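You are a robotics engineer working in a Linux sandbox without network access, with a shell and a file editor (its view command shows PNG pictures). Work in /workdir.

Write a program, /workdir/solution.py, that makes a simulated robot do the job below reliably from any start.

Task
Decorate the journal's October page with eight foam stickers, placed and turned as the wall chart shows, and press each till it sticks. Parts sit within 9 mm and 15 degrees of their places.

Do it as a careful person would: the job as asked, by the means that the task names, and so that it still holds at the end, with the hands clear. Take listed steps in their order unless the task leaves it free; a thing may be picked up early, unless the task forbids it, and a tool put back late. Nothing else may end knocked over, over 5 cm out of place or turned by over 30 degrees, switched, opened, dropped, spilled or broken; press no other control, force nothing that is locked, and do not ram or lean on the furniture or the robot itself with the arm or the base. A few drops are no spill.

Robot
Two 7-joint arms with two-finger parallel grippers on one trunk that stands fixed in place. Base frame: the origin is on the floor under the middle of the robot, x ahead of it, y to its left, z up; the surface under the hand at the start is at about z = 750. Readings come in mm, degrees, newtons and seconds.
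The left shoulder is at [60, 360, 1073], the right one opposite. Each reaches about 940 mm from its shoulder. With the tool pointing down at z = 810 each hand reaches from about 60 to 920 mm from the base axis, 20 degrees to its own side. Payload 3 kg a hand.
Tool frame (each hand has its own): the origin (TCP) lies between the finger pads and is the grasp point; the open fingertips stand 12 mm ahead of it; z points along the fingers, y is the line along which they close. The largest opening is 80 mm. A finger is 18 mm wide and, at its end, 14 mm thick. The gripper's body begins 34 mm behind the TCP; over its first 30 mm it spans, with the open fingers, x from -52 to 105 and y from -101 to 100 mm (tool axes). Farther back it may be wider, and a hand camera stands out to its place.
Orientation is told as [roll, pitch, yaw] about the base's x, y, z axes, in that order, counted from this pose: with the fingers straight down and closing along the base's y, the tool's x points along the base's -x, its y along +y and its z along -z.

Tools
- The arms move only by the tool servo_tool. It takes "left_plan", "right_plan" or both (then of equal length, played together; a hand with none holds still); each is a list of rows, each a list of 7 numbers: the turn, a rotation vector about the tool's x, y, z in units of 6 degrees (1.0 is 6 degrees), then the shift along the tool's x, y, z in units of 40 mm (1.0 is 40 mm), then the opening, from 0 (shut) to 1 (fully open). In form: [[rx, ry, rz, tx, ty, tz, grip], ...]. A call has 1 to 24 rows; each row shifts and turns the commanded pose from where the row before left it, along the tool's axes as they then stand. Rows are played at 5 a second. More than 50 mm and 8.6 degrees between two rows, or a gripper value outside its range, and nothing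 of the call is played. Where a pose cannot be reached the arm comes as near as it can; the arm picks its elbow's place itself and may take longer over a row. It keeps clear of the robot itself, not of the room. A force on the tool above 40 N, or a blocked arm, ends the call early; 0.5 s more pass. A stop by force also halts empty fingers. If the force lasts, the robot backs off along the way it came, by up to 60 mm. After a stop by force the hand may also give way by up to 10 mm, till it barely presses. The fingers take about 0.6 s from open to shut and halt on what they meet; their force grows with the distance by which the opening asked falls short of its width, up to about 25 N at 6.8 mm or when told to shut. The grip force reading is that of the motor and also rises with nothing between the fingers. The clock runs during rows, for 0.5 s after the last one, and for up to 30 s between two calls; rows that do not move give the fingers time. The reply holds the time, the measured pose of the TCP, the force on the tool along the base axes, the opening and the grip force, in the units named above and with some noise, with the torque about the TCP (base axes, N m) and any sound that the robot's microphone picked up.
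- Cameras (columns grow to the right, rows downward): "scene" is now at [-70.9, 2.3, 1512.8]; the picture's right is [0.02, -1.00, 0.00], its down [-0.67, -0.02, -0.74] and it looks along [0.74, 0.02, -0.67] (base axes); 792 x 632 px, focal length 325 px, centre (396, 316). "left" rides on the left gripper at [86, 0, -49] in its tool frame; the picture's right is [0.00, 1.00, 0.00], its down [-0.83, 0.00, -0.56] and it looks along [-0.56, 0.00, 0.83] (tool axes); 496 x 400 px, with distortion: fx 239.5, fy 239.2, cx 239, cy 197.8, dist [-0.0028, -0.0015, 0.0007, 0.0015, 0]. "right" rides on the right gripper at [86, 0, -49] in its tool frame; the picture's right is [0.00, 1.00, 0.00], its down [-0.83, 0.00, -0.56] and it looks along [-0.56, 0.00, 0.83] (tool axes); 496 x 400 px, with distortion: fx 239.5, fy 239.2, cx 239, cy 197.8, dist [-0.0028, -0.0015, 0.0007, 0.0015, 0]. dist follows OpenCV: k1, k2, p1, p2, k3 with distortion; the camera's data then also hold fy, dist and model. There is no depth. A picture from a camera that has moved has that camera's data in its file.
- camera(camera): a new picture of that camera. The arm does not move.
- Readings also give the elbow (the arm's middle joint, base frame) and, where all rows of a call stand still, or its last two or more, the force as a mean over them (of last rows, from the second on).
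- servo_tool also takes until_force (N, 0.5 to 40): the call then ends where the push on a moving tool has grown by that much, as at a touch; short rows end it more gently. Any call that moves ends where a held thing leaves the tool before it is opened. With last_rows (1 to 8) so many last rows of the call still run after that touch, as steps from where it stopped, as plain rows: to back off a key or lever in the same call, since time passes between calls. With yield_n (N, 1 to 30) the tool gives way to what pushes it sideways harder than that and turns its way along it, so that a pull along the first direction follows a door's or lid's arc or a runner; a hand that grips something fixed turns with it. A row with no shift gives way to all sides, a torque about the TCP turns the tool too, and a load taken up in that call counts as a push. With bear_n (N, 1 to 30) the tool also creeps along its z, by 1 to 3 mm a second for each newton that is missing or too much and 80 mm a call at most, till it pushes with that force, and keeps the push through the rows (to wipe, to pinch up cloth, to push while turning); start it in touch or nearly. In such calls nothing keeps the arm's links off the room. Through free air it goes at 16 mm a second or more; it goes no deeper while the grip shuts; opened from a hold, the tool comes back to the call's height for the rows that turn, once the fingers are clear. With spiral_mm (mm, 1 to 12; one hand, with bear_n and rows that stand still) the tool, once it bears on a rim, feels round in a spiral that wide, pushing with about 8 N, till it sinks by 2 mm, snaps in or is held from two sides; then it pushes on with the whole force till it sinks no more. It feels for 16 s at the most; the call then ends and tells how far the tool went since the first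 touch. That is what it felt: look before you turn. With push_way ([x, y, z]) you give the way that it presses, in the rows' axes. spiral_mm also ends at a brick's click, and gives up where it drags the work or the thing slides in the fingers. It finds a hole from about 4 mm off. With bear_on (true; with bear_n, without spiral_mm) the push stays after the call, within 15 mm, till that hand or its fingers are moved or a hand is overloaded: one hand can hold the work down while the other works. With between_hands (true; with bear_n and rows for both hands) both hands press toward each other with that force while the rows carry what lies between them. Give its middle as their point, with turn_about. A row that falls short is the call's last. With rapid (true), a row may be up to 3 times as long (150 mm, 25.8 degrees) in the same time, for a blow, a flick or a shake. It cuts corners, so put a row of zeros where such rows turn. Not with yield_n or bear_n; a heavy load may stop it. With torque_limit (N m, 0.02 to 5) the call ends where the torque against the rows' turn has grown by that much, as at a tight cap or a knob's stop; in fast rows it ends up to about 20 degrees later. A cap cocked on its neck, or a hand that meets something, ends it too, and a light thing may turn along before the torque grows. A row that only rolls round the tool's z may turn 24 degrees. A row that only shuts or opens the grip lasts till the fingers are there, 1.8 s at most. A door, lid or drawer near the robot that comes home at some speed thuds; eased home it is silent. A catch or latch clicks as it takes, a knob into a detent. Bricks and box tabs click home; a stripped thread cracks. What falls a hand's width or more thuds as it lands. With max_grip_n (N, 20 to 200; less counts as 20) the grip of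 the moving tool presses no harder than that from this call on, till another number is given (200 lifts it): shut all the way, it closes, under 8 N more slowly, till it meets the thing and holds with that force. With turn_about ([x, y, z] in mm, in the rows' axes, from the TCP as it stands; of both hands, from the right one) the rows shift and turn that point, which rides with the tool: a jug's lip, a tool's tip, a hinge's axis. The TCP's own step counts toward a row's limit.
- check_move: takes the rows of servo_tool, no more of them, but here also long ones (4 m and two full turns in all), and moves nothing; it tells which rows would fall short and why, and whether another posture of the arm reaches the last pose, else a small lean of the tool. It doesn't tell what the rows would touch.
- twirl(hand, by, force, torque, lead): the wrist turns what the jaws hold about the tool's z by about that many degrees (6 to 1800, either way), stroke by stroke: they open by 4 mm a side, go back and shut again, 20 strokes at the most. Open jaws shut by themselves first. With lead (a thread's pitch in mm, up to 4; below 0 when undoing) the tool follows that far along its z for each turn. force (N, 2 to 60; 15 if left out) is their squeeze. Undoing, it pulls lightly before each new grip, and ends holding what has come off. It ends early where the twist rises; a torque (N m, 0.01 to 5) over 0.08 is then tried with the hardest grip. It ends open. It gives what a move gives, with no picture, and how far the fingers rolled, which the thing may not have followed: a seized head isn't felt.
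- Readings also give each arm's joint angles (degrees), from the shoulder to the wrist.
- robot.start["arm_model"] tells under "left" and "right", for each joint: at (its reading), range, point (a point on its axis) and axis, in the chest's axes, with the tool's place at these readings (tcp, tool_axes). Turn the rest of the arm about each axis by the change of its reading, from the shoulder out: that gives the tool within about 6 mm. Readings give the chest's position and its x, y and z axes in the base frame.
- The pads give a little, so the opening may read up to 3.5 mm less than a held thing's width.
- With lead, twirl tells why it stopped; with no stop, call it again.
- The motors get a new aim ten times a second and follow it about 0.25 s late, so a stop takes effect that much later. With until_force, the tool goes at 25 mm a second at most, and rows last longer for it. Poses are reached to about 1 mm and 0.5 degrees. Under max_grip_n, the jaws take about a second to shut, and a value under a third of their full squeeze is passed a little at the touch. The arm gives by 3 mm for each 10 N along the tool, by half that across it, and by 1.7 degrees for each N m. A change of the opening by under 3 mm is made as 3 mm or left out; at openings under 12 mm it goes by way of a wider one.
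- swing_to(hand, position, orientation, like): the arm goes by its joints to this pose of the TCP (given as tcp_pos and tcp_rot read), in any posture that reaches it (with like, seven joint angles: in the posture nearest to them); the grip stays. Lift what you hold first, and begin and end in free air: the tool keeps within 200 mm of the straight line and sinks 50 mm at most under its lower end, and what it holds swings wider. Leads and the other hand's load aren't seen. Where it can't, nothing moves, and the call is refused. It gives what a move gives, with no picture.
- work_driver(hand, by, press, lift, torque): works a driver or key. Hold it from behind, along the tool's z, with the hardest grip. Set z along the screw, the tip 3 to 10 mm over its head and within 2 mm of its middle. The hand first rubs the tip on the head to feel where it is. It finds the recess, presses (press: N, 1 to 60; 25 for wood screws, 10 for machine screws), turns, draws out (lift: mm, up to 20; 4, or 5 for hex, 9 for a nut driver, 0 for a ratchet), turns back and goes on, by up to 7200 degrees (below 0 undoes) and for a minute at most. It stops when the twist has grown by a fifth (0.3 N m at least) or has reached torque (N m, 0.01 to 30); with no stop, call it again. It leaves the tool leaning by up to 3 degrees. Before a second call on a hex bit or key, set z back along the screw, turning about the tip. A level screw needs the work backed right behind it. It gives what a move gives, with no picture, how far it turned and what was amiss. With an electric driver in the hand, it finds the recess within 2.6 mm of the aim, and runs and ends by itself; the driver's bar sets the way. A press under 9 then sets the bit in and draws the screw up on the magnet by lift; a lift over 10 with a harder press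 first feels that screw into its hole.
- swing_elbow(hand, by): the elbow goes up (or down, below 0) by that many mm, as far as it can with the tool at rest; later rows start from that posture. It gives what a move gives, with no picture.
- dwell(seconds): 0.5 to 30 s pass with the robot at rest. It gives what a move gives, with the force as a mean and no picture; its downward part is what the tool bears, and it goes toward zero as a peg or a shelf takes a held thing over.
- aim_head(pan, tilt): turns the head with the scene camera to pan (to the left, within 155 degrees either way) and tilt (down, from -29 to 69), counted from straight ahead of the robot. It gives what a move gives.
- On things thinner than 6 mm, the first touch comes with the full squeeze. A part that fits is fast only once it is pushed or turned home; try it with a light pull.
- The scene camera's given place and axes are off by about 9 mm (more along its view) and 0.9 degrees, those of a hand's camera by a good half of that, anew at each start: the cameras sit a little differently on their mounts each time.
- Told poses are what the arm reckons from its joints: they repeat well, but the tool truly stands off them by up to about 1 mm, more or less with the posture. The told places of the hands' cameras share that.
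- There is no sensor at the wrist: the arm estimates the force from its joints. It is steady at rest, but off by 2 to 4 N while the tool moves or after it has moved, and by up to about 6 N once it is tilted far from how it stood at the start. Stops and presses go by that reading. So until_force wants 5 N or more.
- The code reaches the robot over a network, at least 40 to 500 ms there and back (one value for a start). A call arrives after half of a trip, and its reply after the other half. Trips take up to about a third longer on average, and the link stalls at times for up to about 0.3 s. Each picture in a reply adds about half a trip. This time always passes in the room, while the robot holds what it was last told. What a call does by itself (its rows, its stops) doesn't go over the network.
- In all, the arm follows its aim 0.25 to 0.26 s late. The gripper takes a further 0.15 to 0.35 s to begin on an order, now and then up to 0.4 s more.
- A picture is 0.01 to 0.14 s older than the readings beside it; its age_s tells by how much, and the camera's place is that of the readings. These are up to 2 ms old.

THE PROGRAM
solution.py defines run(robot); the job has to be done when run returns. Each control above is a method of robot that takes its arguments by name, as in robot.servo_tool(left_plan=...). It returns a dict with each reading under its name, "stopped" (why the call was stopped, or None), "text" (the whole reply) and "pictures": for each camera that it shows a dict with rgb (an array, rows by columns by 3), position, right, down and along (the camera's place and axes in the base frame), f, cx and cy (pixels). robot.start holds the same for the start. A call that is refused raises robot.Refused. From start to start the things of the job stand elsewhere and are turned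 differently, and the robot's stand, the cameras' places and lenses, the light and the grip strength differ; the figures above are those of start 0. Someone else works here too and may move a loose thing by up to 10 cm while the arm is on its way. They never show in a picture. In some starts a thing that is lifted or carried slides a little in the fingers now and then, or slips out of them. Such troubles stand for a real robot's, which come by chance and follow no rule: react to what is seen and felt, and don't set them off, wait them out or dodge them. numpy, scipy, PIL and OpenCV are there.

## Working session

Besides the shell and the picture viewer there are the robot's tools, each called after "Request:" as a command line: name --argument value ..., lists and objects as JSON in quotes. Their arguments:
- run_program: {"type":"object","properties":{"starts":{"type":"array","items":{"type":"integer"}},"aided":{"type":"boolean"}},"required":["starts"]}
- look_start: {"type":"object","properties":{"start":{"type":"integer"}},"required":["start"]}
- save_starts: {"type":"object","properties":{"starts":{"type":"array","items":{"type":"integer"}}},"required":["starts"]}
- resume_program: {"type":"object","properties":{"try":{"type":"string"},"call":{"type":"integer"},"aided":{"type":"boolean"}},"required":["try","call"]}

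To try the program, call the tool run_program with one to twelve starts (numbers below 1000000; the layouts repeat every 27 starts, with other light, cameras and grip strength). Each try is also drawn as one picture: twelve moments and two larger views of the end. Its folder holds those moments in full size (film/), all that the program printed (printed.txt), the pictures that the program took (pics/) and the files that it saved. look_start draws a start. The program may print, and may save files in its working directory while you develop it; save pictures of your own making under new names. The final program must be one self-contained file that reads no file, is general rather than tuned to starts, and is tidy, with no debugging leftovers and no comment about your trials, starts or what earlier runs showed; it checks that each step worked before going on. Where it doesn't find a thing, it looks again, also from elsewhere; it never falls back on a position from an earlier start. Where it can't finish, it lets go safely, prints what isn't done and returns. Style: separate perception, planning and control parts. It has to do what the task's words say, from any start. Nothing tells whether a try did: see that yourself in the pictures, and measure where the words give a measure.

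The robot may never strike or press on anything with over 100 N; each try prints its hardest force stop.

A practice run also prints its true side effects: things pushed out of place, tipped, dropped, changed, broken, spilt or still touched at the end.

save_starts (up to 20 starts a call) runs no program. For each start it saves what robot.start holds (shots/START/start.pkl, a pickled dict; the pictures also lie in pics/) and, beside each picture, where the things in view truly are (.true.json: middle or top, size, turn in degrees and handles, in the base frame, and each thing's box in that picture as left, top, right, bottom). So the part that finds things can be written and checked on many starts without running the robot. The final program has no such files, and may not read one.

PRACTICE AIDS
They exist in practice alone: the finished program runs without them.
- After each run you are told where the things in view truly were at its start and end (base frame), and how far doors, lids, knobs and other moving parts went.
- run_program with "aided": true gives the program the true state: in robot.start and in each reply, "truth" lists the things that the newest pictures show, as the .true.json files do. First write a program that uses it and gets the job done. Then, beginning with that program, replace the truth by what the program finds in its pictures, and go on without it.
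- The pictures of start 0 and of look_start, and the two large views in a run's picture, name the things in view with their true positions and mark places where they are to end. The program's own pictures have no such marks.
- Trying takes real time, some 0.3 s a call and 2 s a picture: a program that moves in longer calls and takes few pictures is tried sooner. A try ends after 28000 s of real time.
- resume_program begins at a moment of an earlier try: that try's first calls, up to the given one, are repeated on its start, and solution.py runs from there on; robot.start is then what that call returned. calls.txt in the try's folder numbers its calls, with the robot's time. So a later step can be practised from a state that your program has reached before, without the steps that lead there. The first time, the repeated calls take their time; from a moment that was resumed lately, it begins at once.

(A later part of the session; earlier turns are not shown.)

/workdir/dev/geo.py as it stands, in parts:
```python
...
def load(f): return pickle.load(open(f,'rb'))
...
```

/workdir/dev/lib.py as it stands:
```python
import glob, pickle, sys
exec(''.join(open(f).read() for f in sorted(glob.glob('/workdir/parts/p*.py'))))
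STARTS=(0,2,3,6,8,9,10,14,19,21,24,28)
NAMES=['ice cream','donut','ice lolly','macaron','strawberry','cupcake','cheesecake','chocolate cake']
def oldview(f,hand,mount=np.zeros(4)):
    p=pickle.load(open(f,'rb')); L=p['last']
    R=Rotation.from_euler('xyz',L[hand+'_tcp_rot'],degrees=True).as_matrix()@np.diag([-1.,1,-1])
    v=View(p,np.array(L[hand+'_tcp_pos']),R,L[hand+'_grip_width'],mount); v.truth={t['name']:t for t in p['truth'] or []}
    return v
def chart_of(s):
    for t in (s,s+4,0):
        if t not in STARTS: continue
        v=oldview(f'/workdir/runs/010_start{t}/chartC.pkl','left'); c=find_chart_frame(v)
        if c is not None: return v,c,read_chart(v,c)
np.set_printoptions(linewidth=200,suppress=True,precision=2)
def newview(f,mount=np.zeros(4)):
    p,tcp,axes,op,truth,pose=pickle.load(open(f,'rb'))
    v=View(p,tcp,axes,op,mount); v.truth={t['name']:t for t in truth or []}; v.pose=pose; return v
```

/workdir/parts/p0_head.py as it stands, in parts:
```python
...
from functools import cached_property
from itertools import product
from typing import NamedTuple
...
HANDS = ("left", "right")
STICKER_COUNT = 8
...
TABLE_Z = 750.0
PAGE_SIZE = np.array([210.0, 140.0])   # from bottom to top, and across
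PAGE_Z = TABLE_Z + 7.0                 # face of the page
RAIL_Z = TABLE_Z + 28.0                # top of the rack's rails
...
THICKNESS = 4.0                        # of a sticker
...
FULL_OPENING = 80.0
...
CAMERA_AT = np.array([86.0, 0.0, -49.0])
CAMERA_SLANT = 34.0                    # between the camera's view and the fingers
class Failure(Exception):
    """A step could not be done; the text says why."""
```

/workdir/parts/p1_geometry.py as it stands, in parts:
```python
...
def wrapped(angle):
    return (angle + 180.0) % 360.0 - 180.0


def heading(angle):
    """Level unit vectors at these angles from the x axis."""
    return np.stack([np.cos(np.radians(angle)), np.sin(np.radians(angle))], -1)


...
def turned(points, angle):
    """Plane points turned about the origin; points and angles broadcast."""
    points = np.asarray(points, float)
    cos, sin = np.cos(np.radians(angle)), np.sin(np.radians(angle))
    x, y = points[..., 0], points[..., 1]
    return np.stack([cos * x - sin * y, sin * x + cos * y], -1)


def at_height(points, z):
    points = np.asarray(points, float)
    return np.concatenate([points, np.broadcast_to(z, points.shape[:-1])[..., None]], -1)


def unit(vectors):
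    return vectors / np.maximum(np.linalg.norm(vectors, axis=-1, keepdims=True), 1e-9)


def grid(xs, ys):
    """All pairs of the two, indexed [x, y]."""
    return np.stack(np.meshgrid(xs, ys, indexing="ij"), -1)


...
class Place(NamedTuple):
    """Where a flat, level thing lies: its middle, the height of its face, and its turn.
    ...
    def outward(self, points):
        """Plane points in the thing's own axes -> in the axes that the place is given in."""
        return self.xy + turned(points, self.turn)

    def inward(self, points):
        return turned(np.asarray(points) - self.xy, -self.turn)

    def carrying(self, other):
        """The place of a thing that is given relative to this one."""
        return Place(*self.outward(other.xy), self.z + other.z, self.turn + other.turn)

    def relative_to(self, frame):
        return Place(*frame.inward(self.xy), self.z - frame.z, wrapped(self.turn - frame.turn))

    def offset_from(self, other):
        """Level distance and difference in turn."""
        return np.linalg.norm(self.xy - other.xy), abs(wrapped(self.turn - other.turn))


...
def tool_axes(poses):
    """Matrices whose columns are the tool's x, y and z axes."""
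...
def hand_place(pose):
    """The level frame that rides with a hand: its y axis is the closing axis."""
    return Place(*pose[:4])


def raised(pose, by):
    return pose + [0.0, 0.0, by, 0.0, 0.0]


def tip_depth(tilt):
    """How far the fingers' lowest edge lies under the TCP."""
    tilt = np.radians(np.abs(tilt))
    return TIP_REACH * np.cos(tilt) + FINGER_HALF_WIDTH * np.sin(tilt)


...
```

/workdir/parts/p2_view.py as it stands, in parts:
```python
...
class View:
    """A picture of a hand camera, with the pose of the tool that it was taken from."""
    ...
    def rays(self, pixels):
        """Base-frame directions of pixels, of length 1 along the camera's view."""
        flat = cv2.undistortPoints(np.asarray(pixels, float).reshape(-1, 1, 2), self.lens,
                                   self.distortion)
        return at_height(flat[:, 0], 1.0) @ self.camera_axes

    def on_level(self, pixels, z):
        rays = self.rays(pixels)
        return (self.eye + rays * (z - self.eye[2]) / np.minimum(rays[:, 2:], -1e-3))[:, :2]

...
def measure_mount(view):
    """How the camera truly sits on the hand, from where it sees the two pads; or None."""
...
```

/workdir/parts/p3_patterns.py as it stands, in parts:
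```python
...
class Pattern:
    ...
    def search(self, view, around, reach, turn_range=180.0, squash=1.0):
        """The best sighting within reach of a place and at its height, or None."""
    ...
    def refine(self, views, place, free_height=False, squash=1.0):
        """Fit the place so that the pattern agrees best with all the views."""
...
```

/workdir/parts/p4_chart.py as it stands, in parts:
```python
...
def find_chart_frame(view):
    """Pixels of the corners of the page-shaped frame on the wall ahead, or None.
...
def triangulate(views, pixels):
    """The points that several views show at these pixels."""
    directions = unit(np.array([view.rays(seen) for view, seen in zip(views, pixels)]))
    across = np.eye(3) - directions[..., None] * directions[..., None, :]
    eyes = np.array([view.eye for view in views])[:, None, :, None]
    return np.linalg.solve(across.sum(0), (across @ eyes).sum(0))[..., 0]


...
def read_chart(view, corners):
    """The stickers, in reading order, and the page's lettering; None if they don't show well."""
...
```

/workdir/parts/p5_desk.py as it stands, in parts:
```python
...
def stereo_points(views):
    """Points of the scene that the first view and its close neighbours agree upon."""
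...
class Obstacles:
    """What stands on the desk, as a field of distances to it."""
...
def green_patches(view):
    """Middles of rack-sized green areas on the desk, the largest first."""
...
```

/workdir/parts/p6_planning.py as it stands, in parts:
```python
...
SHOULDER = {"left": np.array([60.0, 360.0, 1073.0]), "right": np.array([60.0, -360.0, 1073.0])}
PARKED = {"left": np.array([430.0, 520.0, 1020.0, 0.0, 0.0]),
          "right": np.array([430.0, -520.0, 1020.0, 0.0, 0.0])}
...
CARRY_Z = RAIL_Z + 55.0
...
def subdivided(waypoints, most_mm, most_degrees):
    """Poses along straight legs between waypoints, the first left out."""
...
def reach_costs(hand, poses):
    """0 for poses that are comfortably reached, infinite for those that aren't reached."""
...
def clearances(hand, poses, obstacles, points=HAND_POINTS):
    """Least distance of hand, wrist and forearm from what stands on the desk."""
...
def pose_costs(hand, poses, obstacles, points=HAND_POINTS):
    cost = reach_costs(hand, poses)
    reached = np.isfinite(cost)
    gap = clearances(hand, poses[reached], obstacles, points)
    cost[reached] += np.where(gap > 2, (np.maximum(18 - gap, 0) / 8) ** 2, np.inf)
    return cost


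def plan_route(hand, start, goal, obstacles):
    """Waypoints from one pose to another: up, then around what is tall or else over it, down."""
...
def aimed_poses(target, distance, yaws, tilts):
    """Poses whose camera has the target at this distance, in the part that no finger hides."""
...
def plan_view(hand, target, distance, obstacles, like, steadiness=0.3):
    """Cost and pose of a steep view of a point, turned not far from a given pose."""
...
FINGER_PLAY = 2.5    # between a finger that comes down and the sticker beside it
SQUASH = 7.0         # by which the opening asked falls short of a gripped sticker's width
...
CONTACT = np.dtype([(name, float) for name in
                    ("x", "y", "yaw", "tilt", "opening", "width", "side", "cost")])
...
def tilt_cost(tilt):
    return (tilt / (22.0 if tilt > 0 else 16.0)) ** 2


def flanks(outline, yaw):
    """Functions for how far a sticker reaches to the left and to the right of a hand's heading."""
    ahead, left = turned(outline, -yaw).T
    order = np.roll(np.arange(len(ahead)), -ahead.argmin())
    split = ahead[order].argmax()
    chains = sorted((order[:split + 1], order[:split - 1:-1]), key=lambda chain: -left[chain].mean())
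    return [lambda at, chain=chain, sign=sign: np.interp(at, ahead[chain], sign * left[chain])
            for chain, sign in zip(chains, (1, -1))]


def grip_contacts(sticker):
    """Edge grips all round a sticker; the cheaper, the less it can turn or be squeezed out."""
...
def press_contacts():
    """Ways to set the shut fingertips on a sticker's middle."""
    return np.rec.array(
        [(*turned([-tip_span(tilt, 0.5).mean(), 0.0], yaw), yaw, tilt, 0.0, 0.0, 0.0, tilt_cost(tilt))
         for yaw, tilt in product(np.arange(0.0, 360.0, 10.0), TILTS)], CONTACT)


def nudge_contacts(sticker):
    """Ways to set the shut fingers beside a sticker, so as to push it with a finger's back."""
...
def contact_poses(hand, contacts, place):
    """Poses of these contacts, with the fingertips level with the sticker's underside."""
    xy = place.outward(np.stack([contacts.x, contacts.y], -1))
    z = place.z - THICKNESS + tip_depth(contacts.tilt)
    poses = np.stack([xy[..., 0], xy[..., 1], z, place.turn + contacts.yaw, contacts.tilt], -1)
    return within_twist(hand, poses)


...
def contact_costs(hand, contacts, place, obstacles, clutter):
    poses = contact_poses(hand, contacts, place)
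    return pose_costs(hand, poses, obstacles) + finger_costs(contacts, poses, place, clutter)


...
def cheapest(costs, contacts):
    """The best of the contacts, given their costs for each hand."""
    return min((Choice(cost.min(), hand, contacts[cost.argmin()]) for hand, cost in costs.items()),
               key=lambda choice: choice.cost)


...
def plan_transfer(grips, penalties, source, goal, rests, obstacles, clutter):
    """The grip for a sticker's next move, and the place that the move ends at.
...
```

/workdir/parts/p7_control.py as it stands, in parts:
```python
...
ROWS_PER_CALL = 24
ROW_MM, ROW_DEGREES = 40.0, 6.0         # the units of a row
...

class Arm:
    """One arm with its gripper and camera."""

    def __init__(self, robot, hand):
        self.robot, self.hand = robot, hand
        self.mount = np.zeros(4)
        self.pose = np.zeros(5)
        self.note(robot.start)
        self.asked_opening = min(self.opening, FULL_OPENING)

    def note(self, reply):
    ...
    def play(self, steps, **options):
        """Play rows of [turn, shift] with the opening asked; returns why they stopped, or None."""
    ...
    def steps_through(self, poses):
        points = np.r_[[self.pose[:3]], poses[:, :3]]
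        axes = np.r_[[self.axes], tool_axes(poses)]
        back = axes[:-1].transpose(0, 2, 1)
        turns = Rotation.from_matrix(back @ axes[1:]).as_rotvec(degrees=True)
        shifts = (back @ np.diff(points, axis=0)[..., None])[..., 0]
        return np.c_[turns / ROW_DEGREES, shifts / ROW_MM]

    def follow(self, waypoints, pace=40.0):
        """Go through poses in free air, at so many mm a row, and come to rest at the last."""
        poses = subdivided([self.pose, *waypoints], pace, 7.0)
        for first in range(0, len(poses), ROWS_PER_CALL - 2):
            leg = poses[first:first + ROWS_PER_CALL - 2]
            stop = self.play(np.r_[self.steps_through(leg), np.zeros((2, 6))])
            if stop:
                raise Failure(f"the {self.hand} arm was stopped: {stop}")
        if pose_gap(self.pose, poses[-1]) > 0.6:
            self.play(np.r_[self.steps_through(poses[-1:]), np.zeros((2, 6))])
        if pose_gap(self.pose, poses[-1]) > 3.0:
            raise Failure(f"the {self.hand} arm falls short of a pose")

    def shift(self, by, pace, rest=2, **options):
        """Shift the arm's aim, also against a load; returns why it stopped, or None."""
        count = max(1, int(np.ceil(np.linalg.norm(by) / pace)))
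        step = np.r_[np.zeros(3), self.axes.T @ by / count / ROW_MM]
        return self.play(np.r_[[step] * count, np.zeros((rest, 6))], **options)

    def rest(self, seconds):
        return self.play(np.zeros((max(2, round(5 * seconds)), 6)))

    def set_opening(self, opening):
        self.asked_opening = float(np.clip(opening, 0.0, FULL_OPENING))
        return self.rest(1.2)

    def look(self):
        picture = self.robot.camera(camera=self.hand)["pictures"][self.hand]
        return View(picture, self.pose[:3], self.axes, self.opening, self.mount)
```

```bash
cd /workdir; python - <<'E'
s=open('parts/p7_control.py').read()
a=s.index('    def follow(self')
s=s[:a]+'''    def follow(self, waypoints, pace=40.0):
        """Go through poses in free air, at so many mm a row, and come to rest at the last."""
        poses = subdivided([self.pose, *waypoints], pace, 7.0)
        legs = np.array_split(poses, -(-len(poses) // (ROWS_PER_CALL - 2)))
        for leg in legs:
            stop = self.play(np.r_[self.steps_through(leg), np.zeros((2, 6))])
            if stop:
                raise Failure(f"the {self.hand} arm was stopped: {stop}")
        if np.linalg.norm(self.pose - poses[-1]) > 0.6:
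            self.play(np.r_[self.steps_through(poses[-1:]), np.zeros((2, 6))])
        if np.linalg.norm(self.pose - poses[-1]) > 3.0:
            raise Failure(f"the {self.hand} arm falls short of a pose")

    def shift(self, by, pace, rest=2, **options):
        """Shift the arm's aim, also against a load; returns why it stopped, or None."""
        count = max(1, int(np.ceil(np.linalg.norm(by) / pace)))
        step = np.r_[np.zeros(3), self.axes.T @ by / count / ROW_MM]
        return self.play(np.r_[[step] * count, np.zeros((rest, 6))], **options)

    def rest(self, seconds):
        return self.play(np.zeros((max(2, round(5 * seconds)), 6)))

    def set_opening(self, opening):
        opening = float(np.clip(opening, 0.0, FULL_OPENING))
        if opening != self.asked_opening:
            self.asked_opening = opening
            self.rest(1.2)

    @property
    def holding(self):
        return self.squeeze > 2.5 and self.opening > 10.0

    def grip(self, width):
        """Close on foam of about this width, firmly but without squeezing it out."""
        self.set_opening(width - SQUASH)
        for _ in range(3):
            if self.squeeze < GRIP_FORCE:
                self.set_opening(self.asked_opening - 3.2)
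        return self.holding

    def feel_down(self, pose):
        """Lower the hand through a pose till it touches; the height of that touch, or None."""
        self.follow([raised(pose, 5.0)], pace=12.0)
        for _ in range(3):
            unloaded = self.force[2]
            depth = self.pose[2] - pose[2] + 3.0
            if not self.shift(DOWN * depth, 0.8, rest=0, until_force=6.0):
                return None
            if self.pose[2] < pose[2] + 1.5 or self.force[2] > unloaded + 1.0:
                break
        return self.pose[2]

    def set_down(self, pose):
        """Bring the fingertips to just above the surface that a pose has them on."""
        touch = self.feel_down(pose)
        level = pose[2] if touch is None else touch
        self.follow([np.r_[pose[:2], level + 0.6, pose[3:]]])
        return level - pose[2]

    def press_down(self, force, seconds):
        """From a light touch, press straight down; returns the force that was kept up."""
        self.shift(-DOWN * 1.5, 1.5)
        unloaded, depth = self.force[2], 0.0
        for _ in range(6):
            missing = force - (self.force[2] - unloaded)
            if missing < 2.0:
                break
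            depth += missing / MOST_STIFFNESS
            if self.shift(DOWN * missing / MOST_STIFFNESS, 1.5, rest=3):
                break
        self.rest(seconds)
        kept = self.force[2] - unloaded
        self.shift(-DOWN * (depth + 4.0), 3.0)
        return kept

    def look(self):
        picture = self.robot.camera(camera=self.hand)["pictures"][self.hand]
        return View(picture, self.pose[:3], self.axes, self.opening, self.mount)
'''
s=s.replace('''

class Arm:''','''DOWN = np.array([0.0, 0.0, -1.0])
GRIP_FORCE = 6.0
MOST_STIFFNESS = 2.8                    # N per mm, of the arm on foam


class Arm:''')
open('parts/p7_control.py','w').write(s)
E
cat > parts/p8_job.py <<'E'


# ---------------------------------------------------------------------------------------------
# The job
# ---------------------------------------------------------------------------------------------

HOVER = 35.0                  # height over a sticker of the last look before touching it
CLOSE_ENOUGH = (3.0, 5.0)     # offset and turn at which a sticker is pressed straight away
GOOD_ENOUGH = (6.0, 10.0)     # the same, once it has been moved several times
TOLERANCE = (9.0, 15.0)
PRESS_FORCE, PRESS_SECONDS = 28.0, 4.0
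NUDGE = 3.5
MOST_STEPS = 9                # for one sticker in one round
ROUNDS = 3


def within(offset, limits):
    return offset[0] <= limits[0] and offset[1] <= limits[1]


class Desk:
    """What is known of the things on the desk."""

    def __init__(self, obstacles, page):
        self.obstacles, self.page = obstacles, page
        self.places = {}     # of the stickers, where they were last seen or let go
        self.spares = {}     # for a sticker on the rack: where one that stays may lie beside it

    def on_page(self, place, margin=0.0):
        over = np.all(np.abs(self.page.inward(place.xy)) < PAGE_SIZE / 2 + margin)
        return over and place.z < RAIL_Z

    def page_moved_to(self, page):
        for sticker, place in self.places.items():
            if self.on_page(place):
                self.places[sticker] = page.carrying(place.relative_to(self.page))
        self.page = page

    def note_spares(self):
        """Stickers lie evenly along a rail: its next place may hold one that isn't on the chart."""
        for sticker, place in self.places.items():
            others = [other.xy for other in self.places.values() if other is not place]
            mirrored = [2 * place.xy - xy for xy in others
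                        if np.all(np.abs(place.inward(xy)) < [28, 70])]
            vacant = [xy for xy in mirrored if np.linalg.norm(others - xy, axis=1).min() > 20]
            self.spares[sticker] = place.inward(np.reshape(vacant, (-1, 2)))

    def clutter(self, around):
        """Points on the tops of the low things that the fingers must keep off near a sticker."""
        facing_page = grid(np.arange(-105.0, 106.0, 3.0), PAGE_SIZE[1] / 2 + np.arange(1.0, 40.0, 4.0))
        points = [at_height(self.page.outward(facing_page.reshape(-1, 2)), self.page.z + 8.0)]
        for sticker, place in self.places.items():
            if sticker is not around:
                rings = np.r_[sticker.outline[::3], 0.5 * sticker.outline[::12]]
                points.append(at_height(place.outward(rings), place.z))
            elif place.z > RAIL_Z:
                for spare in place.outward(self.spares.get(sticker, np.zeros((0, 2)))):
                    points.append(at_height(spare + 15.0 * heading(np.arange(0.0, 360.0, 10.0)), place.z))
        return np.concatenate(points)

    def resting_places(self, sticker, lettering):
        """Free places on the page where a sticker can be laid to be gripped anew."""
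        spots = grid(np.arange(-80.0, 81.0, 8.0), np.arange(-44.0, 45.0, 8.0)).reshape(-1, 2)
        taken = np.r_[self.page.inward(self.clutter(sticker)[:, :2]), lettering.points[::20]]
        room = cKDTree(taken).query(spots)[0] - np.linalg.norm(sticker.outline, axis=1).max()
        room = np.minimum(room, 8.0) - 0.01 * np.linalg.norm(spots - [-50, -20], axis=1)
        chosen = []
        for spot in spots[np.argsort(-room)[:np.sum(room > -2.0)]]:
            if all(np.linalg.norm(spot - other) > 35 for other in chosen):
                chosen.append(spot)
        return [self.page.carrying(Place(*spot, THICKNESS, turn))
                for spot in chosen[:4] for turn in (0, 30, -30, 60, -60, 90, -90, 135, -135, 180)]


def places_to_look(middle):
    """A point, then points around it, the nearest first."""
    offsets = grid(*[150.0 * np.arange(-2, 3)] * 2).reshape(-1, 2)
    points = middle + offsets[np.argsort(np.linalg.norm(offsets, axis=1), kind="stable")]
    return [point for point in points if 380 < point[0] < 950 and abs(point[1]) < 500]


class Job:
    def __init__(self, robot):
        self.arms = {hand: Arm(robot, hand) for hand in HANDS}
        self.working = None
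        self.desk = self.lettering = None
        self.stickers, self.grips, self.penalties = [], {}, {}
        self.lost = set()      # stickers whose place and height must be found anew
        self.stuck = {}        # sticker -> its offset and turn from its goal
        self.troubles = {}

    # --- moving ---

    def travel(self, hand, pose, pace=40.0):
        """Take a hand to a pose, with the other one out of the way."""
        if self.working not in (None, hand):
            self.park()
        self.working, arm = hand, self.arms[hand]
        arm.follow(plan_route(hand, arm.pose, pose, self.desk.obstacles), pace)
        return arm

    def park(self):
        if self.working:
            self.travel(self.working, PARKED[self.working])
            self.working = None

    def with_change_of_arm(self, hand, cost):
        return cost + (0.0 if hand == self.working else 0.7)

    def overview(self, point, z, distance):
        """A steep view of a point of the desk, by the arm that is better placed for it."""
        plans = {hand: plan_view(hand, np.r_[point, z], distance, self.desk.obstacles, arm.pose)
                 for hand, arm in self.arms.items()}
        hand = min(HANDS, key=lambda hand: self.with_change_of_arm(hand, plans[hand][0]))
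        cost, pose = plans[hand]
        if not np.isfinite(cost):
            return None
        self.arms[hand].set_opening(FULL_OPENING)
        return self.travel(hand, pose).look()

    # --- getting ready ---

    def face_wall(self, arm):
        """Yield views of the wall ahead from several places."""
        side = np.sign(SHOULDER[arm.hand][1])
        for x, y, z in ((680, 250, 1100), (680, 80, 1100), (640, 420, 1100), (600, 200, 1220)):
            arm.follow([np.array([x, side * y, z, 0.0, CAMERA_SLANT - 90.0])])
            yield arm.look()

    def calibrate(self, arm):
        arm.set_opening(FULL_OPENING)
        for view in self.face_wall(arm):
            mount = measure_mount(view)
            if mount is not None:
                arm.mount = mount
                return
        raise Failure(f"the {arm.hand} camera doesn't show the finger pads")

    def study_chart(self, arm):
        """Find the chart, judge its distance from two views, and read it from close by."""
        for far in self.face_wall(arm):
            far_corners = find_chart_frame(far)
            if far_corners is None:
                continue
            arm.follow([arm.pose + np.r_[70.0 * unit(far.rays(far_corners).mean(0)), 0, 0] + [0, 0, 20, 0, 0]])
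            near = arm.look()
            near_corners = find_chart_frame(near)
            if near_corners is None:
                continue
            frame = triangulate([far, near], [far_corners, near_corners])
            distance = max(np.ptp(frame[:, 2]) * near.lens[1, 1] / 250.0, 220.0)
            for farther, aside in ((1.0, 0.0), (1.1, 50.0), (1.25, -50.0)):
                eye = frame.mean(0) + farther * distance * np.array([-1.0, 0.0, 0.23]) + [0, aside, 0]
                pose = np.r_[eye - arm.axes @ CAMERA_AT, arm.pose[3:]]
                if np.isfinite(reach_costs(arm.hand, pose[None])[0]):
                    arm.follow([pose])
                    view = arm.look()
                    corners = find_chart_frame(view)
                    chart = None if corners is None else read_chart(view, corners)
                    if chart:
                        return chart
        return None

    def scan(self, arm, point):
        """A view of the desk around a point from well above, and the stereo points in it."""
        middle = aimed_poses(np.r_[point, TABLE_Z], 390.0, [0.0], [10.0])[0]
        views = []
        for step in ((0, 0), (0, 40), (-40, 0), (0, -40), (40, 0)):
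            arm.follow([middle + np.r_[step, 0, 0, 0]])
            views.append(arm.look())
        return views[0], stereo_points(views)

    def prepare(self):
        for arm in self.arms.values():
            arm.follow([raised(arm.pose, max(1050.0 - arm.pose[2], 0.0)), PARKED[arm.hand]])
        chart, scans = None, []
        for hand, point in (("left", (640, 180)), ("right", (700, -120))):
            arm = self.arms[hand]
            self.calibrate(arm)
            chart = chart or self.study_chart(arm)
            scans.append(self.scan(arm, point))
            arm.follow([PARKED[hand]])
        if not chart:
            raise Failure("the wall chart couldn't be read")
        self.stickers, self.lettering = chart
        for sticker in self.stickers:
            self.grips[sticker] = grip_contacts(sticker)
            self.penalties[sticker] = {hand: np.zeros(len(self.grips[sticker])) for hand in HANDS}
        views, points = zip(*scans)
        ahead = views[0].on_level([views[0].lens[:2, 2]], PAGE_Z)[0]
        self.desk = Desk(Obstacles(np.concatenate(points)), Place(*ahead, PAGE_Z, 0.0))
        if not self.note_page(views[0], reach=220.0):
            self.see_page()
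        self.find_rack(views[::-1])

    def find_rack(self, views):
        """Note where the stickers lie on the first green thing that carries several of them."""
        middle = np.mean([view.eye[:2] for view in views], 0)
        others = (self.overview(point, RAIL_Z, 330.0) for point in places_to_look(middle))
        for view in filter(None, chain(views, others)):
            for patch in green_patches(view):
                around = Place(*patch, RAIL_Z + THICKNESS, 0.0)
                found = {sticker: sticker.pattern.search(view, around, 140) for sticker in self.stickers}
                places = {sticker: seen.place for sticker, seen in found.items() if seen}
                if len(places) > STICKER_COUNT // 2:
                    self.desk.places = places
                    self.desk.note_spares()
                    around = Place(*np.mean([place.xy for place in places.values()], 0), around.z, 0.0)
                    self.lost = set(self.stickers) - set(places)
                    places.update(dict.fromkeys(self.lost, around))
                    return
        raise Failure("the rack with the stickers wasn't found")

    # --- looking ---

    def note_page(self, view, reach=130.0):
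        page = self.desk.page
        seen = (self.lettering.search(view, page, 15, 8) if reach < 200 else None) \
            or self.lettering.search(view, page, reach, 45)
        if seen:
            self.desk.page_moved_to(seen.place)
        return bool(seen)

    def see_page(self):
        """Measure the page's place; returns a view of the whole page."""
        for point in places_to_look(self.desk.page.xy):
            view = self.overview(point, PAGE_Z, 240.0)
            if view and self.note_page(view):
                if np.linalg.norm(self.desk.page.xy - point) < 25:
                    return view
                return self.see_page()
        raise Failure("the October page wasn't found")

    def locate(self, sticker):
        """Measure a sticker's place, and the page's too if it lies there."""
        desk = self.desk
        if desk.on_page(desk.places[sticker], margin=10.0):
            view = self.see_page()
        else:
            view = self.overview(desk.places[sticker].xy, desk.places[sticker].z, 220.0)
        seen = None
        if view and sticker not in self.lost:
            seen = sticker.pattern.search(view, desk.places[sticker], 10, 30)
        desk.places[sticker] = seen.place if seen else self.hunt(sticker)
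        self.lost.discard(sticker)
        return desk.places[sticker]

    def hunt(self, sticker):
        """Look for a sticker all around its last known place, at any height."""
        desk = self.desk
        self.lost.add(sticker)
        for point in places_to_look(desk.places[sticker].xy):
            if desk.page.inward(point)[1] > PAGE_SIZE[1] / 2:
                continue    # the sticker sheets beyond the journal show the same pictures
            view = self.overview(point, PAGE_Z, 260.0)
            found = [sticker.pattern.search(view, Place(*point, z + THICKNESS, 0.0), 120)
                     for z in (RAIL_Z, PAGE_Z) if view]
            for seen in sorted(filter(None, found), key=lambda seen: -seen.score):
                place = self.confirm(sticker, seen.place)
                if place:
                    return place
        raise Failure("it wasn't found")

    def confirm(self, sticker, place):
        """A sticker's place and height from two near views, or None if it isn't there."""
        first = self.overview(place.xy, place.z, 180.0)
        if first is None:
            return None
        arm = self.arms[self.working]
        sideways = np.r_[40.0 * heading(arm.pose[3] + 90.0), 0, 0, 0]
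        poses = np.array([arm.pose + sideways, arm.pose - sideways])
        second = self.travel(arm.hand, poses[pose_costs(arm.hand, poses, self.desk.obstacles).argmin()]).look()
        found = [sticker.pattern.search(view, place, 25, 30) for view in (first, second)]
        if not all(found):
            return None
        pixels = [[view.pixels(np.array(seen.place[:3]))] for view, seen in zip((first, second), found)]
        start = Place(*triangulate([first, second], pixels)[0], found[0].place.turn)
        seen = sticker.pattern.refine([first, second], start, free_height=True)
        plausible = TABLE_Z - 2 < seen.place.z < RAIL_Z + 40 and seen.score > sticker.pattern.least_score
        return seen.place if plausible else None

    def last_look(self, arm, sticker, limits):
        """From just above a sticker, measure its place once more."""
        expected = self.desk.places[sticker]
        seen = sticker.pattern.search(arm.look(), expected, 12, 30)
        if not (seen and within(seen.place.offset_from(expected), limits)):
            self.lost.add(sticker)
            raise Failure("it wasn't where it had been seen")
        return seen.place

    # --- handling ---

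    def transfer(self, sticker):
        """Move a sticker to its goal, or to a place on the page from where that can be done."""
        desk, grips = self.desk, self.grips[sticker]
        penalties = {hand: self.with_change_of_arm(hand, self.penalties[sticker][hand]) for hand in HANDS}
        choice, end = plan_transfer(
            grips, penalties, desk.places[sticker], desk.page.carrying(sticker.goal),
            desk.resting_places(sticker, self.lettering), desk.obstacles, desk.clutter(sticker))
        # Should the sticker need moving again, like grips are then less welcome.
        alike = (np.abs(wrapped(2 * (grips.yaw - choice.contact.yaw))) < 30) & (grips.tilt == choice.contact.tilt)
        self.penalties[sticker][choice.hand] += 0.7 * alike
        end_on_page = end.relative_to(desk.page)
        arm = self.pick(choice.hand, sticker, choice.contact)
        try:
            self.lay(arm, sticker, choice.contact, end_on_page)
        except Failure:
            desk.places[sticker] = Place(*arm.pose[:2], TABLE_Z + THICKNESS, 0.0)
            self.lost.add(sticker)
            raise

    def pick(self, hand, sticker, grip):
        hover = raised(contact_poses(hand, grip, self.desk.places[sticker]), HOVER - min(grip.tilt, 0))
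        arm = self.travel(hand, hover)
        arm.set_opening(grip.opening)
        place = self.desk.places[sticker] = self.last_look(arm, sticker, (7.0, 12.0))
        pose = contact_poses(hand, grip, place)
        arm.follow([raised(pose, 15.0)])
        if arm.set_down(pose) > THICKNESS - 1.0:
            raise Failure("a finger came down on something")
        if not arm.grip(grip.width):
            raise Failure("the fingers didn't get hold of it")
        return arm

    def carry(self, arm, pose):
        """Take a held sticker to a pose."""
        for tries_left in (2, 1, 0):
            try:
                self.travel(arm.hand, pose, pace=25.0)
                break
            except Failure:
                if not (arm.holding and tries_left):
                    raise
        if not arm.holding:
            raise Failure("it slipped out of the fingers")

    def grip_as_held(self, arm, sticker, grip):
        """The grip as the camera shows it now; as it was, if the sticker doesn't show clearly."""
        hand = hand_place(arm.pose)
        turn = hand.turn - grip.yaw
        expected = Place(*(hand.xy - turned([grip.x, grip.y], turn)),
                         hand.z - tip_depth(grip.tilt) + THICKNESS - 0.6, turn)
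        squash = np.clip(arm.opening / grip.width, 0.7, 1.0)
        seen = sticker.pattern.search(arm.look(), expected, 10, 36, squash) if grip.tilt > -15 else None
        if not seen:
            return grip
        held, relative = grip.copy(), hand.relative_to(seen.place)
        held.x, held.y, held.yaw = relative.x, relative.y, relative.turn
        return held

    def lay(self, arm, sticker, grip, end_on_page):
        """Lift a gripped sticker, carry it to a place on the page, and let go of it there."""
        desk, hand = self.desk, arm.hand
        arm.shift(-DOWN * 12.0, 4.0)
        cost, pose = plan_view(hand, np.r_[desk.page.xy, PAGE_Z], 160.0, desk.obstacles,
                               contact_poses(hand, grip, desk.page.carrying(end_on_page)), steadiness=3.0)
        if np.isfinite(cost):
            self.carry(arm, pose)
            self.note_page(arm.look())
        clutter = desk.clutter(sticker)
        for end in [desk.page.carrying(end_on_page), *desk.resting_places(sticker, self.lettering)]:
            if np.isfinite(contact_costs(hand, np.rec.array([grip], CONTACT), end, desk.obstacles, clutter)[0]):
                break
        else:
            raise Failure("there is no place to lay it with this grip")
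        self.carry(arm, raised(contact_poses(hand, grip, end), 15.0))
        held = self.grip_as_held(arm, sticker, grip)
        if np.isfinite(pose_costs(hand, contact_poses(hand, held, end)[None], desk.obstacles)[0]):
            grip = held
        arm.set_down(contact_poses(hand, grip, end))
        arm.set_opening(grip.opening)
        desk.places[sticker] = end
        arm.follow([raised(arm.pose, 20.0)], pace=10.0)

    def choose(self, sticker, contacts, clutter):
        place = self.desk.places[sticker]
        choice = cheapest({hand: self.with_change_of_arm(hand, contacts.cost) + contact_costs(
            hand, contacts, place, self.desk.obstacles, clutter) + 0.002 * np.abs(
            contact_poses(hand, contacts, place)[:, 3] - self.arms[hand].pose[3]) for hand in HANDS}, contacts)
        if not np.isfinite(choice.cost):
            raise Failure("the fingers can't get at it")
        return choice

    def press(self, sticker, force, seconds):
        _, hand, contact = self.choose(sticker, press_contacts(), np.zeros((0, 3)))
        pose = contact_poses(hand, contact, self.desk.places[sticker])
        arm = self.travel(hand, raised(pose, HOVER - min(contact.tilt, 0)))
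        place = self.last_look(arm, sticker, (6.0, 10.0))
        arm.set_opening(0.0)
        top = raised(contact_poses(hand, contact, place), THICKNESS)
        arm.follow([raised(top, 15.0)])
        if arm.feel_down(top) is None:
            raise Failure("the fingers didn't meet it")
        kept = arm.press_down(force, seconds)
        arm.follow([raised(top, 20.0)])
        if kept < 0.7 * force:
            raise Failure("it wasn't pressed hard enough")

    def nudge(self, sticker, depth):
        """Push a sticker lightly from the side."""
        _, hand, contact = self.choose(sticker, nudge_contacts(sticker), self.desk.clutter(sticker))
        pose = contact_poses(hand, contact, self.desk.places[sticker])
        arm = self.travel(hand, raised(pose, HOVER - min(contact.tilt, 0)))
        pose = contact_poses(hand, contact, self.last_look(arm, sticker, (6.0, 10.0)))
        arm.set_opening(0.0)
        arm.follow([raised(pose, 15.0)])
        arm.set_down(pose)
        push = contact.side * (FINGER_PLAY + depth) * arm.axes[:, 1]
        arm.shift(push - 0.4 * DOWN, 1.0)
        arm.shift(-push, 3.0, rest=0)
        arm.follow([raised(pose, 20.0)])

    def sticks(self, sticker):
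        """Nudge a pressed sticker: one that sticks takes the journal along, a loose one slides."""
        desk = self.desk
        before = self.locate(sticker).relative_to(desk.page)
        for depth in (NUDGE, NUDGE + 2.0):
            start = desk.page.outward(before.xy)
            self.nudge(sticker, depth)
            after = self.locate(sticker).relative_to(desk.page)
            if not within(after.offset_from(before), (1.3, 4.0)):
                return False
            if np.linalg.norm(desk.page.outward(before.xy) - start) > 1.2:
                return True
        return False

    def offset(self, sticker):
        """How far a sticker is from its goal, by what was last seen."""
        return self.desk.places[sticker].offset_from(self.desk.page.carrying(sticker.goal))

    def decorate_with(self, sticker):
        """Look, and take the next step that this sticker needs, until it sticks at its goal."""
        moves = presses = 0
        for _ in range(MOST_STEPS):
            try:
                self.locate(sticker)
                if not within(self.offset(sticker), CLOSE_ENOUGH if moves < 3 and not presses else GOOD_ENOUGH):
                    moves += 1
                    self.transfer(sticker)
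                    continue
                presses += 1
                self.press(sticker, PRESS_FORCE + 2.0 * min(presses - 1, 2), PRESS_SECONDS * presses)
                if self.sticks(sticker):
                    self.stuck[sticker] = self.offset(sticker)
                    return
                self.troubles[sticker] = "it didn't stick"
            except Failure as failure:
                self.troubles[sticker] = str(failure)
                self.let_go()

    def let_go(self):
        """Free the working hand: set down what it holds, and lift it off the desk."""
        arm = self.arms.get(self.working)
        if arm is None:
            return
        if arm.holding:
            arm.shift(DOWN * (arm.pose[2] - TABLE_Z), 3.0, rest=0, until_force=6.0)
            arm.shift(-DOWN, 1.0)
        if arm.asked_opening > 0.0:
            arm.set_opening(max(arm.asked_opening, arm.opening) + SQUASH + 2 * FINGER_PLAY)
        arm.shift(-DOWN * max(CARRY_Z - arm.pose[2], 0.0), 10.0)

    def withdraw(self):
        self.let_go()
        self.park()

    def report(self):
        for sticker in self.stickers:
            if sticker not in self.stuck:
                print(f"Not done: {sticker.name}: {self.troubles.get(sticker, 'it was not placed')}.")
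            elif not within(self.stuck[sticker], TOLERANCE):
                print(f"Not done: {sticker.name} sticks off its place.")
            else:
                print("Done: {}, off by {:.1f} mm and {:.0f} degrees.".format(sticker.name, *self.stuck[sticker]))


def run(robot):
    job = Job(robot)
    try:
        job.prepare()
        for _, sticker in product(range(ROUNDS), job.stickers):
            if sticker not in job.stuck:
                job.decorate_with(sticker)
    except Failure as failure:
        print(f"The job was given up: {failure}.")
    try:
        job.withdraw()
    except Failure as failure:
        print(f"The hands couldn't be parked: {failure}.")
    job.report()
E
sed -i 's/^from itertools import product/from itertools import chain, product/' parts/p0_head.py
sed -i 's/for chain, sign in zip(chains/for side, sign in zip(sides/; s/lambda at, chain=chain, sign=sign: np.interp(at, ahead\[chain\], sign \* left\[chain\])/lambda at, side=side, sign=sign: np.interp(at, ahead[side], sign * left[side])/; s/chains = sorted((order\[:split + 1\], order\[:split - 1:-1\]), key=lambda chain: -left\[chain\].mean())/sides = sorted((order[:split + 1], order[:split - 1:-1]), key=lambda side: -left[side].mean())/' parts/p6_planning.py
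cat > dev/t_plan.py <<'E'
exec(open('/workdir/dev/lib.py').read())
import time, json
v=newview('runs/011_start2/chart.pkl'); st,lett=read_chart(v,find_chart_frame(v))
t0=time.time(); G={k:grip_contacts(k) for k in st}; print('grips %.1fs'%(time.time()-t0))
P0=np.load('view/pts0.npy'); P0=P0[(P0[:,2]>773)&(P0[:,0]<760)&((P0[:,1]>20)|(P0[:,1]<-200))]
DT=[-10,0,20,0,0,-20,0,20]
def layout(s):
    T={}
    for f in glob.glob(f'shots/{s}/pics/*.true.json'):
        for t in json.load(open(f))['things']: T[t['name']]=t
    for n,ref in (('pink highlighter cap',(675,135)),('grey fineliner cap',(704,147)),('thermal printer',(642,-280)),('magenta gel pen cap',(658,103)),('black fineliner cap',(669,79))):
        if n in T: d=np.array(T[n]['centre'][:2])-ref; break
    S=[T.get('foam %s sticker'%n) for n in NAMES]
    return d,S
REL=np.array([(68,0),(-60,56),(0,56),(68,56),(-60,0),(-60,-56),(0,0),(0,-56.)])
for s in map(int,sys.argv[1:]) if len(sys.argv)>1 else range(27):
    d,S=layout(s); j=[i for i,t in enumerate(S) if t]
    if not j: print(s,'no truth'); continue
    j=j[0]; yaw=S[j]['yaw']+90; c=np.array(S[j]['centre'][:2])-turned(REL[j],yaw)
    rack=at_height(c+turned(grid(np.arange(-75,85,1.5),np.arange(-80,80,1.5)).reshape(-1,2),yaw),787.)
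    D=Desk(Obstacles(np.r_[P0+np.r_[d,0],rack]),Place(605+d[0],230+d[1],757.,0))
    D.places={k:Place(*(c+turned(r,yaw)),782.,yaw+dt) for k,r,dt in zip(st,REL,DT)}; D.note_spares()
    out=[]; t0=time.time()
    for k,n in zip(st,NAMES):
        txt=n[:5]+':'
        for leg in range(3):
            goal=D.page.carrying(k.goal)
            try: ch,end=plan_transfer(G[k],{h:0 for h in HANDS},D.places[k],goal,D.resting_places(k,lett),D.obstacles,D.clutter(k))
            except Failure: txt+='FAIL'; break
            ps=np.array([contact_poses(ch.hand,ch.contact,p) for p in (D.places[k],end)])
            gap=clearances(ch.hand,ps,D.obstacles).min()
            try: r=plan_route(ch.hand,ps[0],raised(ps[1],15),D.obstacles); rt='' if r[1][2]<900 else '^'
            except Failure: rt='!'
            txt+='%s%.0f/%.0f c%.1f g%.0f%s '%(ch.hand[0].upper(),ch.contact.yaw,ch.contact.tilt,ch.cost,gap,rt)
            D.places[k]=end
            if end==goal: break
        out.append(txt)
    print(s,d,np.round(c),yaw,'%.0fs'%(time.time()-t0),'|'.join(out))
E
python dev/t_plan.py 0 2 10 14 21 24
```

```text
grips 0.6s
0 [0. 0.] [781. -86.] -9.0 2s ice c:R228/20 c1.8 g24 L276/0 c0.3 g40 |donut:L252/0 c1.9 g12^ |ice l:R48/-8 c0.6 g27 L288/-25 c7.6 g3 |macar:R186/25 c5.1 g10 |straw:L270/-8 c1.2 g16 |cupca:R66/-8 c1.5 g14 |chees:R132/0 c0.5 g32 |choco:R84/0 c0.5 g27 
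2 [   0. -100.] [ 764. -175.] -1.0 2s ice c:R60/-8 c3.0 g21^ |donut:R114/0 c0.2 g24 L294/-8 c0.5 g18 |ice l:R120/0 c0.2 g21 L288/-25 c7.6 g3 |macar:R0/-8 c0.9 g13 |straw:R90/0 c0.7 g33 |cupca:R66/0 c1.0 g23 |chees:R132/0 c0.5 g32 |choco:R84/0 c0.5 g27 
10 [  0. 100.] [760.  16.] -6.0 1s ice c:R228/25 c2.5 g23 L276/0 c0.3 g40 |donut:L240/0 c2.5 g7^ |ice l:L234/0 c0.3 g20 L288/-25 c7.6 g3 |macar:L0/-14 c2.5 g16 |straw:L270/0 c0.7 g33 |cupca:L66/8 c1.1 g21 |chees:L312/0 c0.6 g32 |choco:R84/-8 c0.7 g22 
14 [  0. 100.] [783.  13.] 1.0 1s ice c:L180/25 c6.0 g23 L276/0 c0.3 g46 |donut:L240/0 c0.6 g16^ |ice l:L234/0 c0.5 g28 L288/-25 c7.6 g3 |macar:L0/-20 c5.1 g15 |straw:L270/0 c0.7 g33 |cupca:L246/0 c1.1 g28^ |chees:L306/-8 c1.1 g31 |choco:R54/-8 c0.9 g16 
21 [ 0. 50.] [755. -12.] 3.0 1s ice c:R48/-20 c2.8 g17 L276/0 c0.3 g39 |donut:R114/-8 c0.5 g24 L240/0 c0.6 g18 |ice l:FAIL|macar:L0/-14 c2.4 g13^ |straw:L270/0 c0.7 g24 |cupca:L66/0 c1.0 g31 |chees:R42/-8 c0.9 g34 |choco:R84/0 c0.5 g27 
24 [  50. -100.] [ 812. -182.] 2.0 2s ice c:R48/-20 c3.4 g17 L276/0 c0.3 g41 |donut:R114/0 c0.2 g34 L294/-8 c0.5 g18 |ice l:R120/8 c0.3 g22 L288/-25 c7.4 g3 |macar:R0/-20 c3.9 g17 |straw:R78/0 c0.9 g31 |cupca:R66/0 c1.0 g22 |chees:R312/0 c0.5 g32 |choco:R84/0 c0.5 g29 
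```

```bash
cd /workdir; ls parts; cat > dev/t_lolly.py <<'E'
exec(open('/workdir/dev/lib.py').read())
v=newview('runs/011_start2/chart.pkl'); st,lett=read_chart(v,find_chart_frame(v)); k=st[2]
TILTS=(-14.,-20.,-25.,-28.,-30.)
G=grip_contacts(k)
pens=[((655,103,903),(658,103,885),7),((673,137,884),(675,135,866),9),((705,150,896),(704,147,879),6),((731,127,883),(728,125,866),9)]
def true_gap(S,dy):
    out=[]
    for top,mid,r in pens:
        top=np.array(top,float)+[0,dy,0]; d=unit(np.array(mid,float)+[0,dy,0]-top)
        t=np.clip((S-top)@d,0,120); out.append(np.linalg.norm(S-top-t[:,None]*d,axis=1).min()-r)
    rr=np.hypot(S[:,0]-698,S[:,1]-98-dy)-42; out.append(np.hypot(np.maximum(rr,0),np.maximum(S[:,2]-815,0)).min())
    return np.round(out)
for s,dy in ((0,0),(2,-100),(3,-100),(19,-50),(21,50)):
    O=Obstacles(np.load(f'view/pts{s}.npy')); goal=Place(605,230+dy,757,0).carrying(k.goal)
    P=contact_poses('left',G,goal); gap=clearances('left',P,O); rc=reach_costs('left',P)
    for t in TILTS:
        i=np.argmax(np.where((G.tilt==t)&np.isfinite(rc),gap,-99)); S=P[i,:3]+HAND_POINTS@tool_axes(P[i]).T; g=O.gap(S)
        if s in(0,21) or t==-25: print(s,t,'yaw',G.yaw[i],'gap %.1f'%gap[i],'cost %.1f'%G.cost[i],'at',HAND_POINTS[g.argmin()],'true',true_gap(S,dy),'lowest %.0f'%S[:,2].min())
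i=np.nonzero(G.tilt==-25)[0]; print([(int(G.yaw[j]),round(G.cost[j]-tilt_cost(-25),1)) for j in i if 250<G.yaw[j]<320])
E
python dev/t_lolly.py
```

```text
p0_head.py
p1_geometry.py
p2_view.py
p3_patterns.py
p4_chart.py
p5_desk.py
p6_planning.py
p7_control.py
p8_job.py
0 -14.0 yaw 0.0 gap -2.0 cost 2.3 at [ -23. -102. -108.] true [-2. -5.  7. 20.  0.] lowest 796
0 -20.0 yaw 0.0 gap -2.0 cost 3.1 at [ -23. -102. -108.] true [-3. -6.  9. 23.  0.] lowest 784
0 -25.0 yaw 288.0 gap 2.9 cost 4.0 at [-52.   0. -45.] true [42. 13. 16. 38. 27.] lowest 774
0 -28.0 yaw 288.0 gap 5.1 cost 4.7 at [-52.   0. -45.] true [44. 15. 18. 40. 29.] lowest 768
0 -30.0 yaw 288.0 gap 7.4 cost 5.2 at [-52.   0. -45.] true [46. 18. 20. 42. 32.] lowest 764
2 -25.0 yaw 282.0 gap 1.2 cost 5.2 at [-52.  16. -45.] true [43. 15. 15. 37. 27.] lowest 774
3 -25.0 yaw 288.0 gap 1.5 cost 4.0 at [-52. -16. -45.] true [42. 13. 16. 38. 27.] lowest 774
19 -25.0 yaw 288.0 gap 1.1 cost 4.0 at [-52.   0. -45.] true [42. 13. 16. 38. 27.] lowest 774
21 -14.0 yaw 0.0 gap -2.0 cost 2.3 at [ -23. -102. -108.] true [-2. -5.  7. 20.  0.] lowest 796
21 -20.0 yaw 0.0 gap -2.0 cost 3.1 at [ -23. -102. -108.] true [-3. -6.  9. 23.  0.] lowest 784
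21 -25.0 yaw 288.0 gap 1.1 cost 4.0 at [-52.   0. -45.] true [42. 13. 16. 38. 27.] lowest 774
21 -28.0 yaw 294.0 gap 3.3 cost 4.0 at [-52.   0. -45.] true [43. 13. 20. 41. 29.] lowest 768
21 -30.0 yaw 294.0 gap 5.7 cost 4.5 at [-52.   0. -45.] true [45. 16. 22. 44. 31.] lowest 764
[(252, np.float64(0.9)), (258, np.float64(1.1)), (264, np.float64(2.1)), (270, np.float64(2.6)), (276, np.float64(3.4)), (282, np.float64(2.7)), (288, np.float64(1.6)), (294, np.float64(0.9)), (300, np.float64(0.7)), (306, np.float64(1.3)), (312, np.float64(1.9)), (318, np.float64(2.3))]
```

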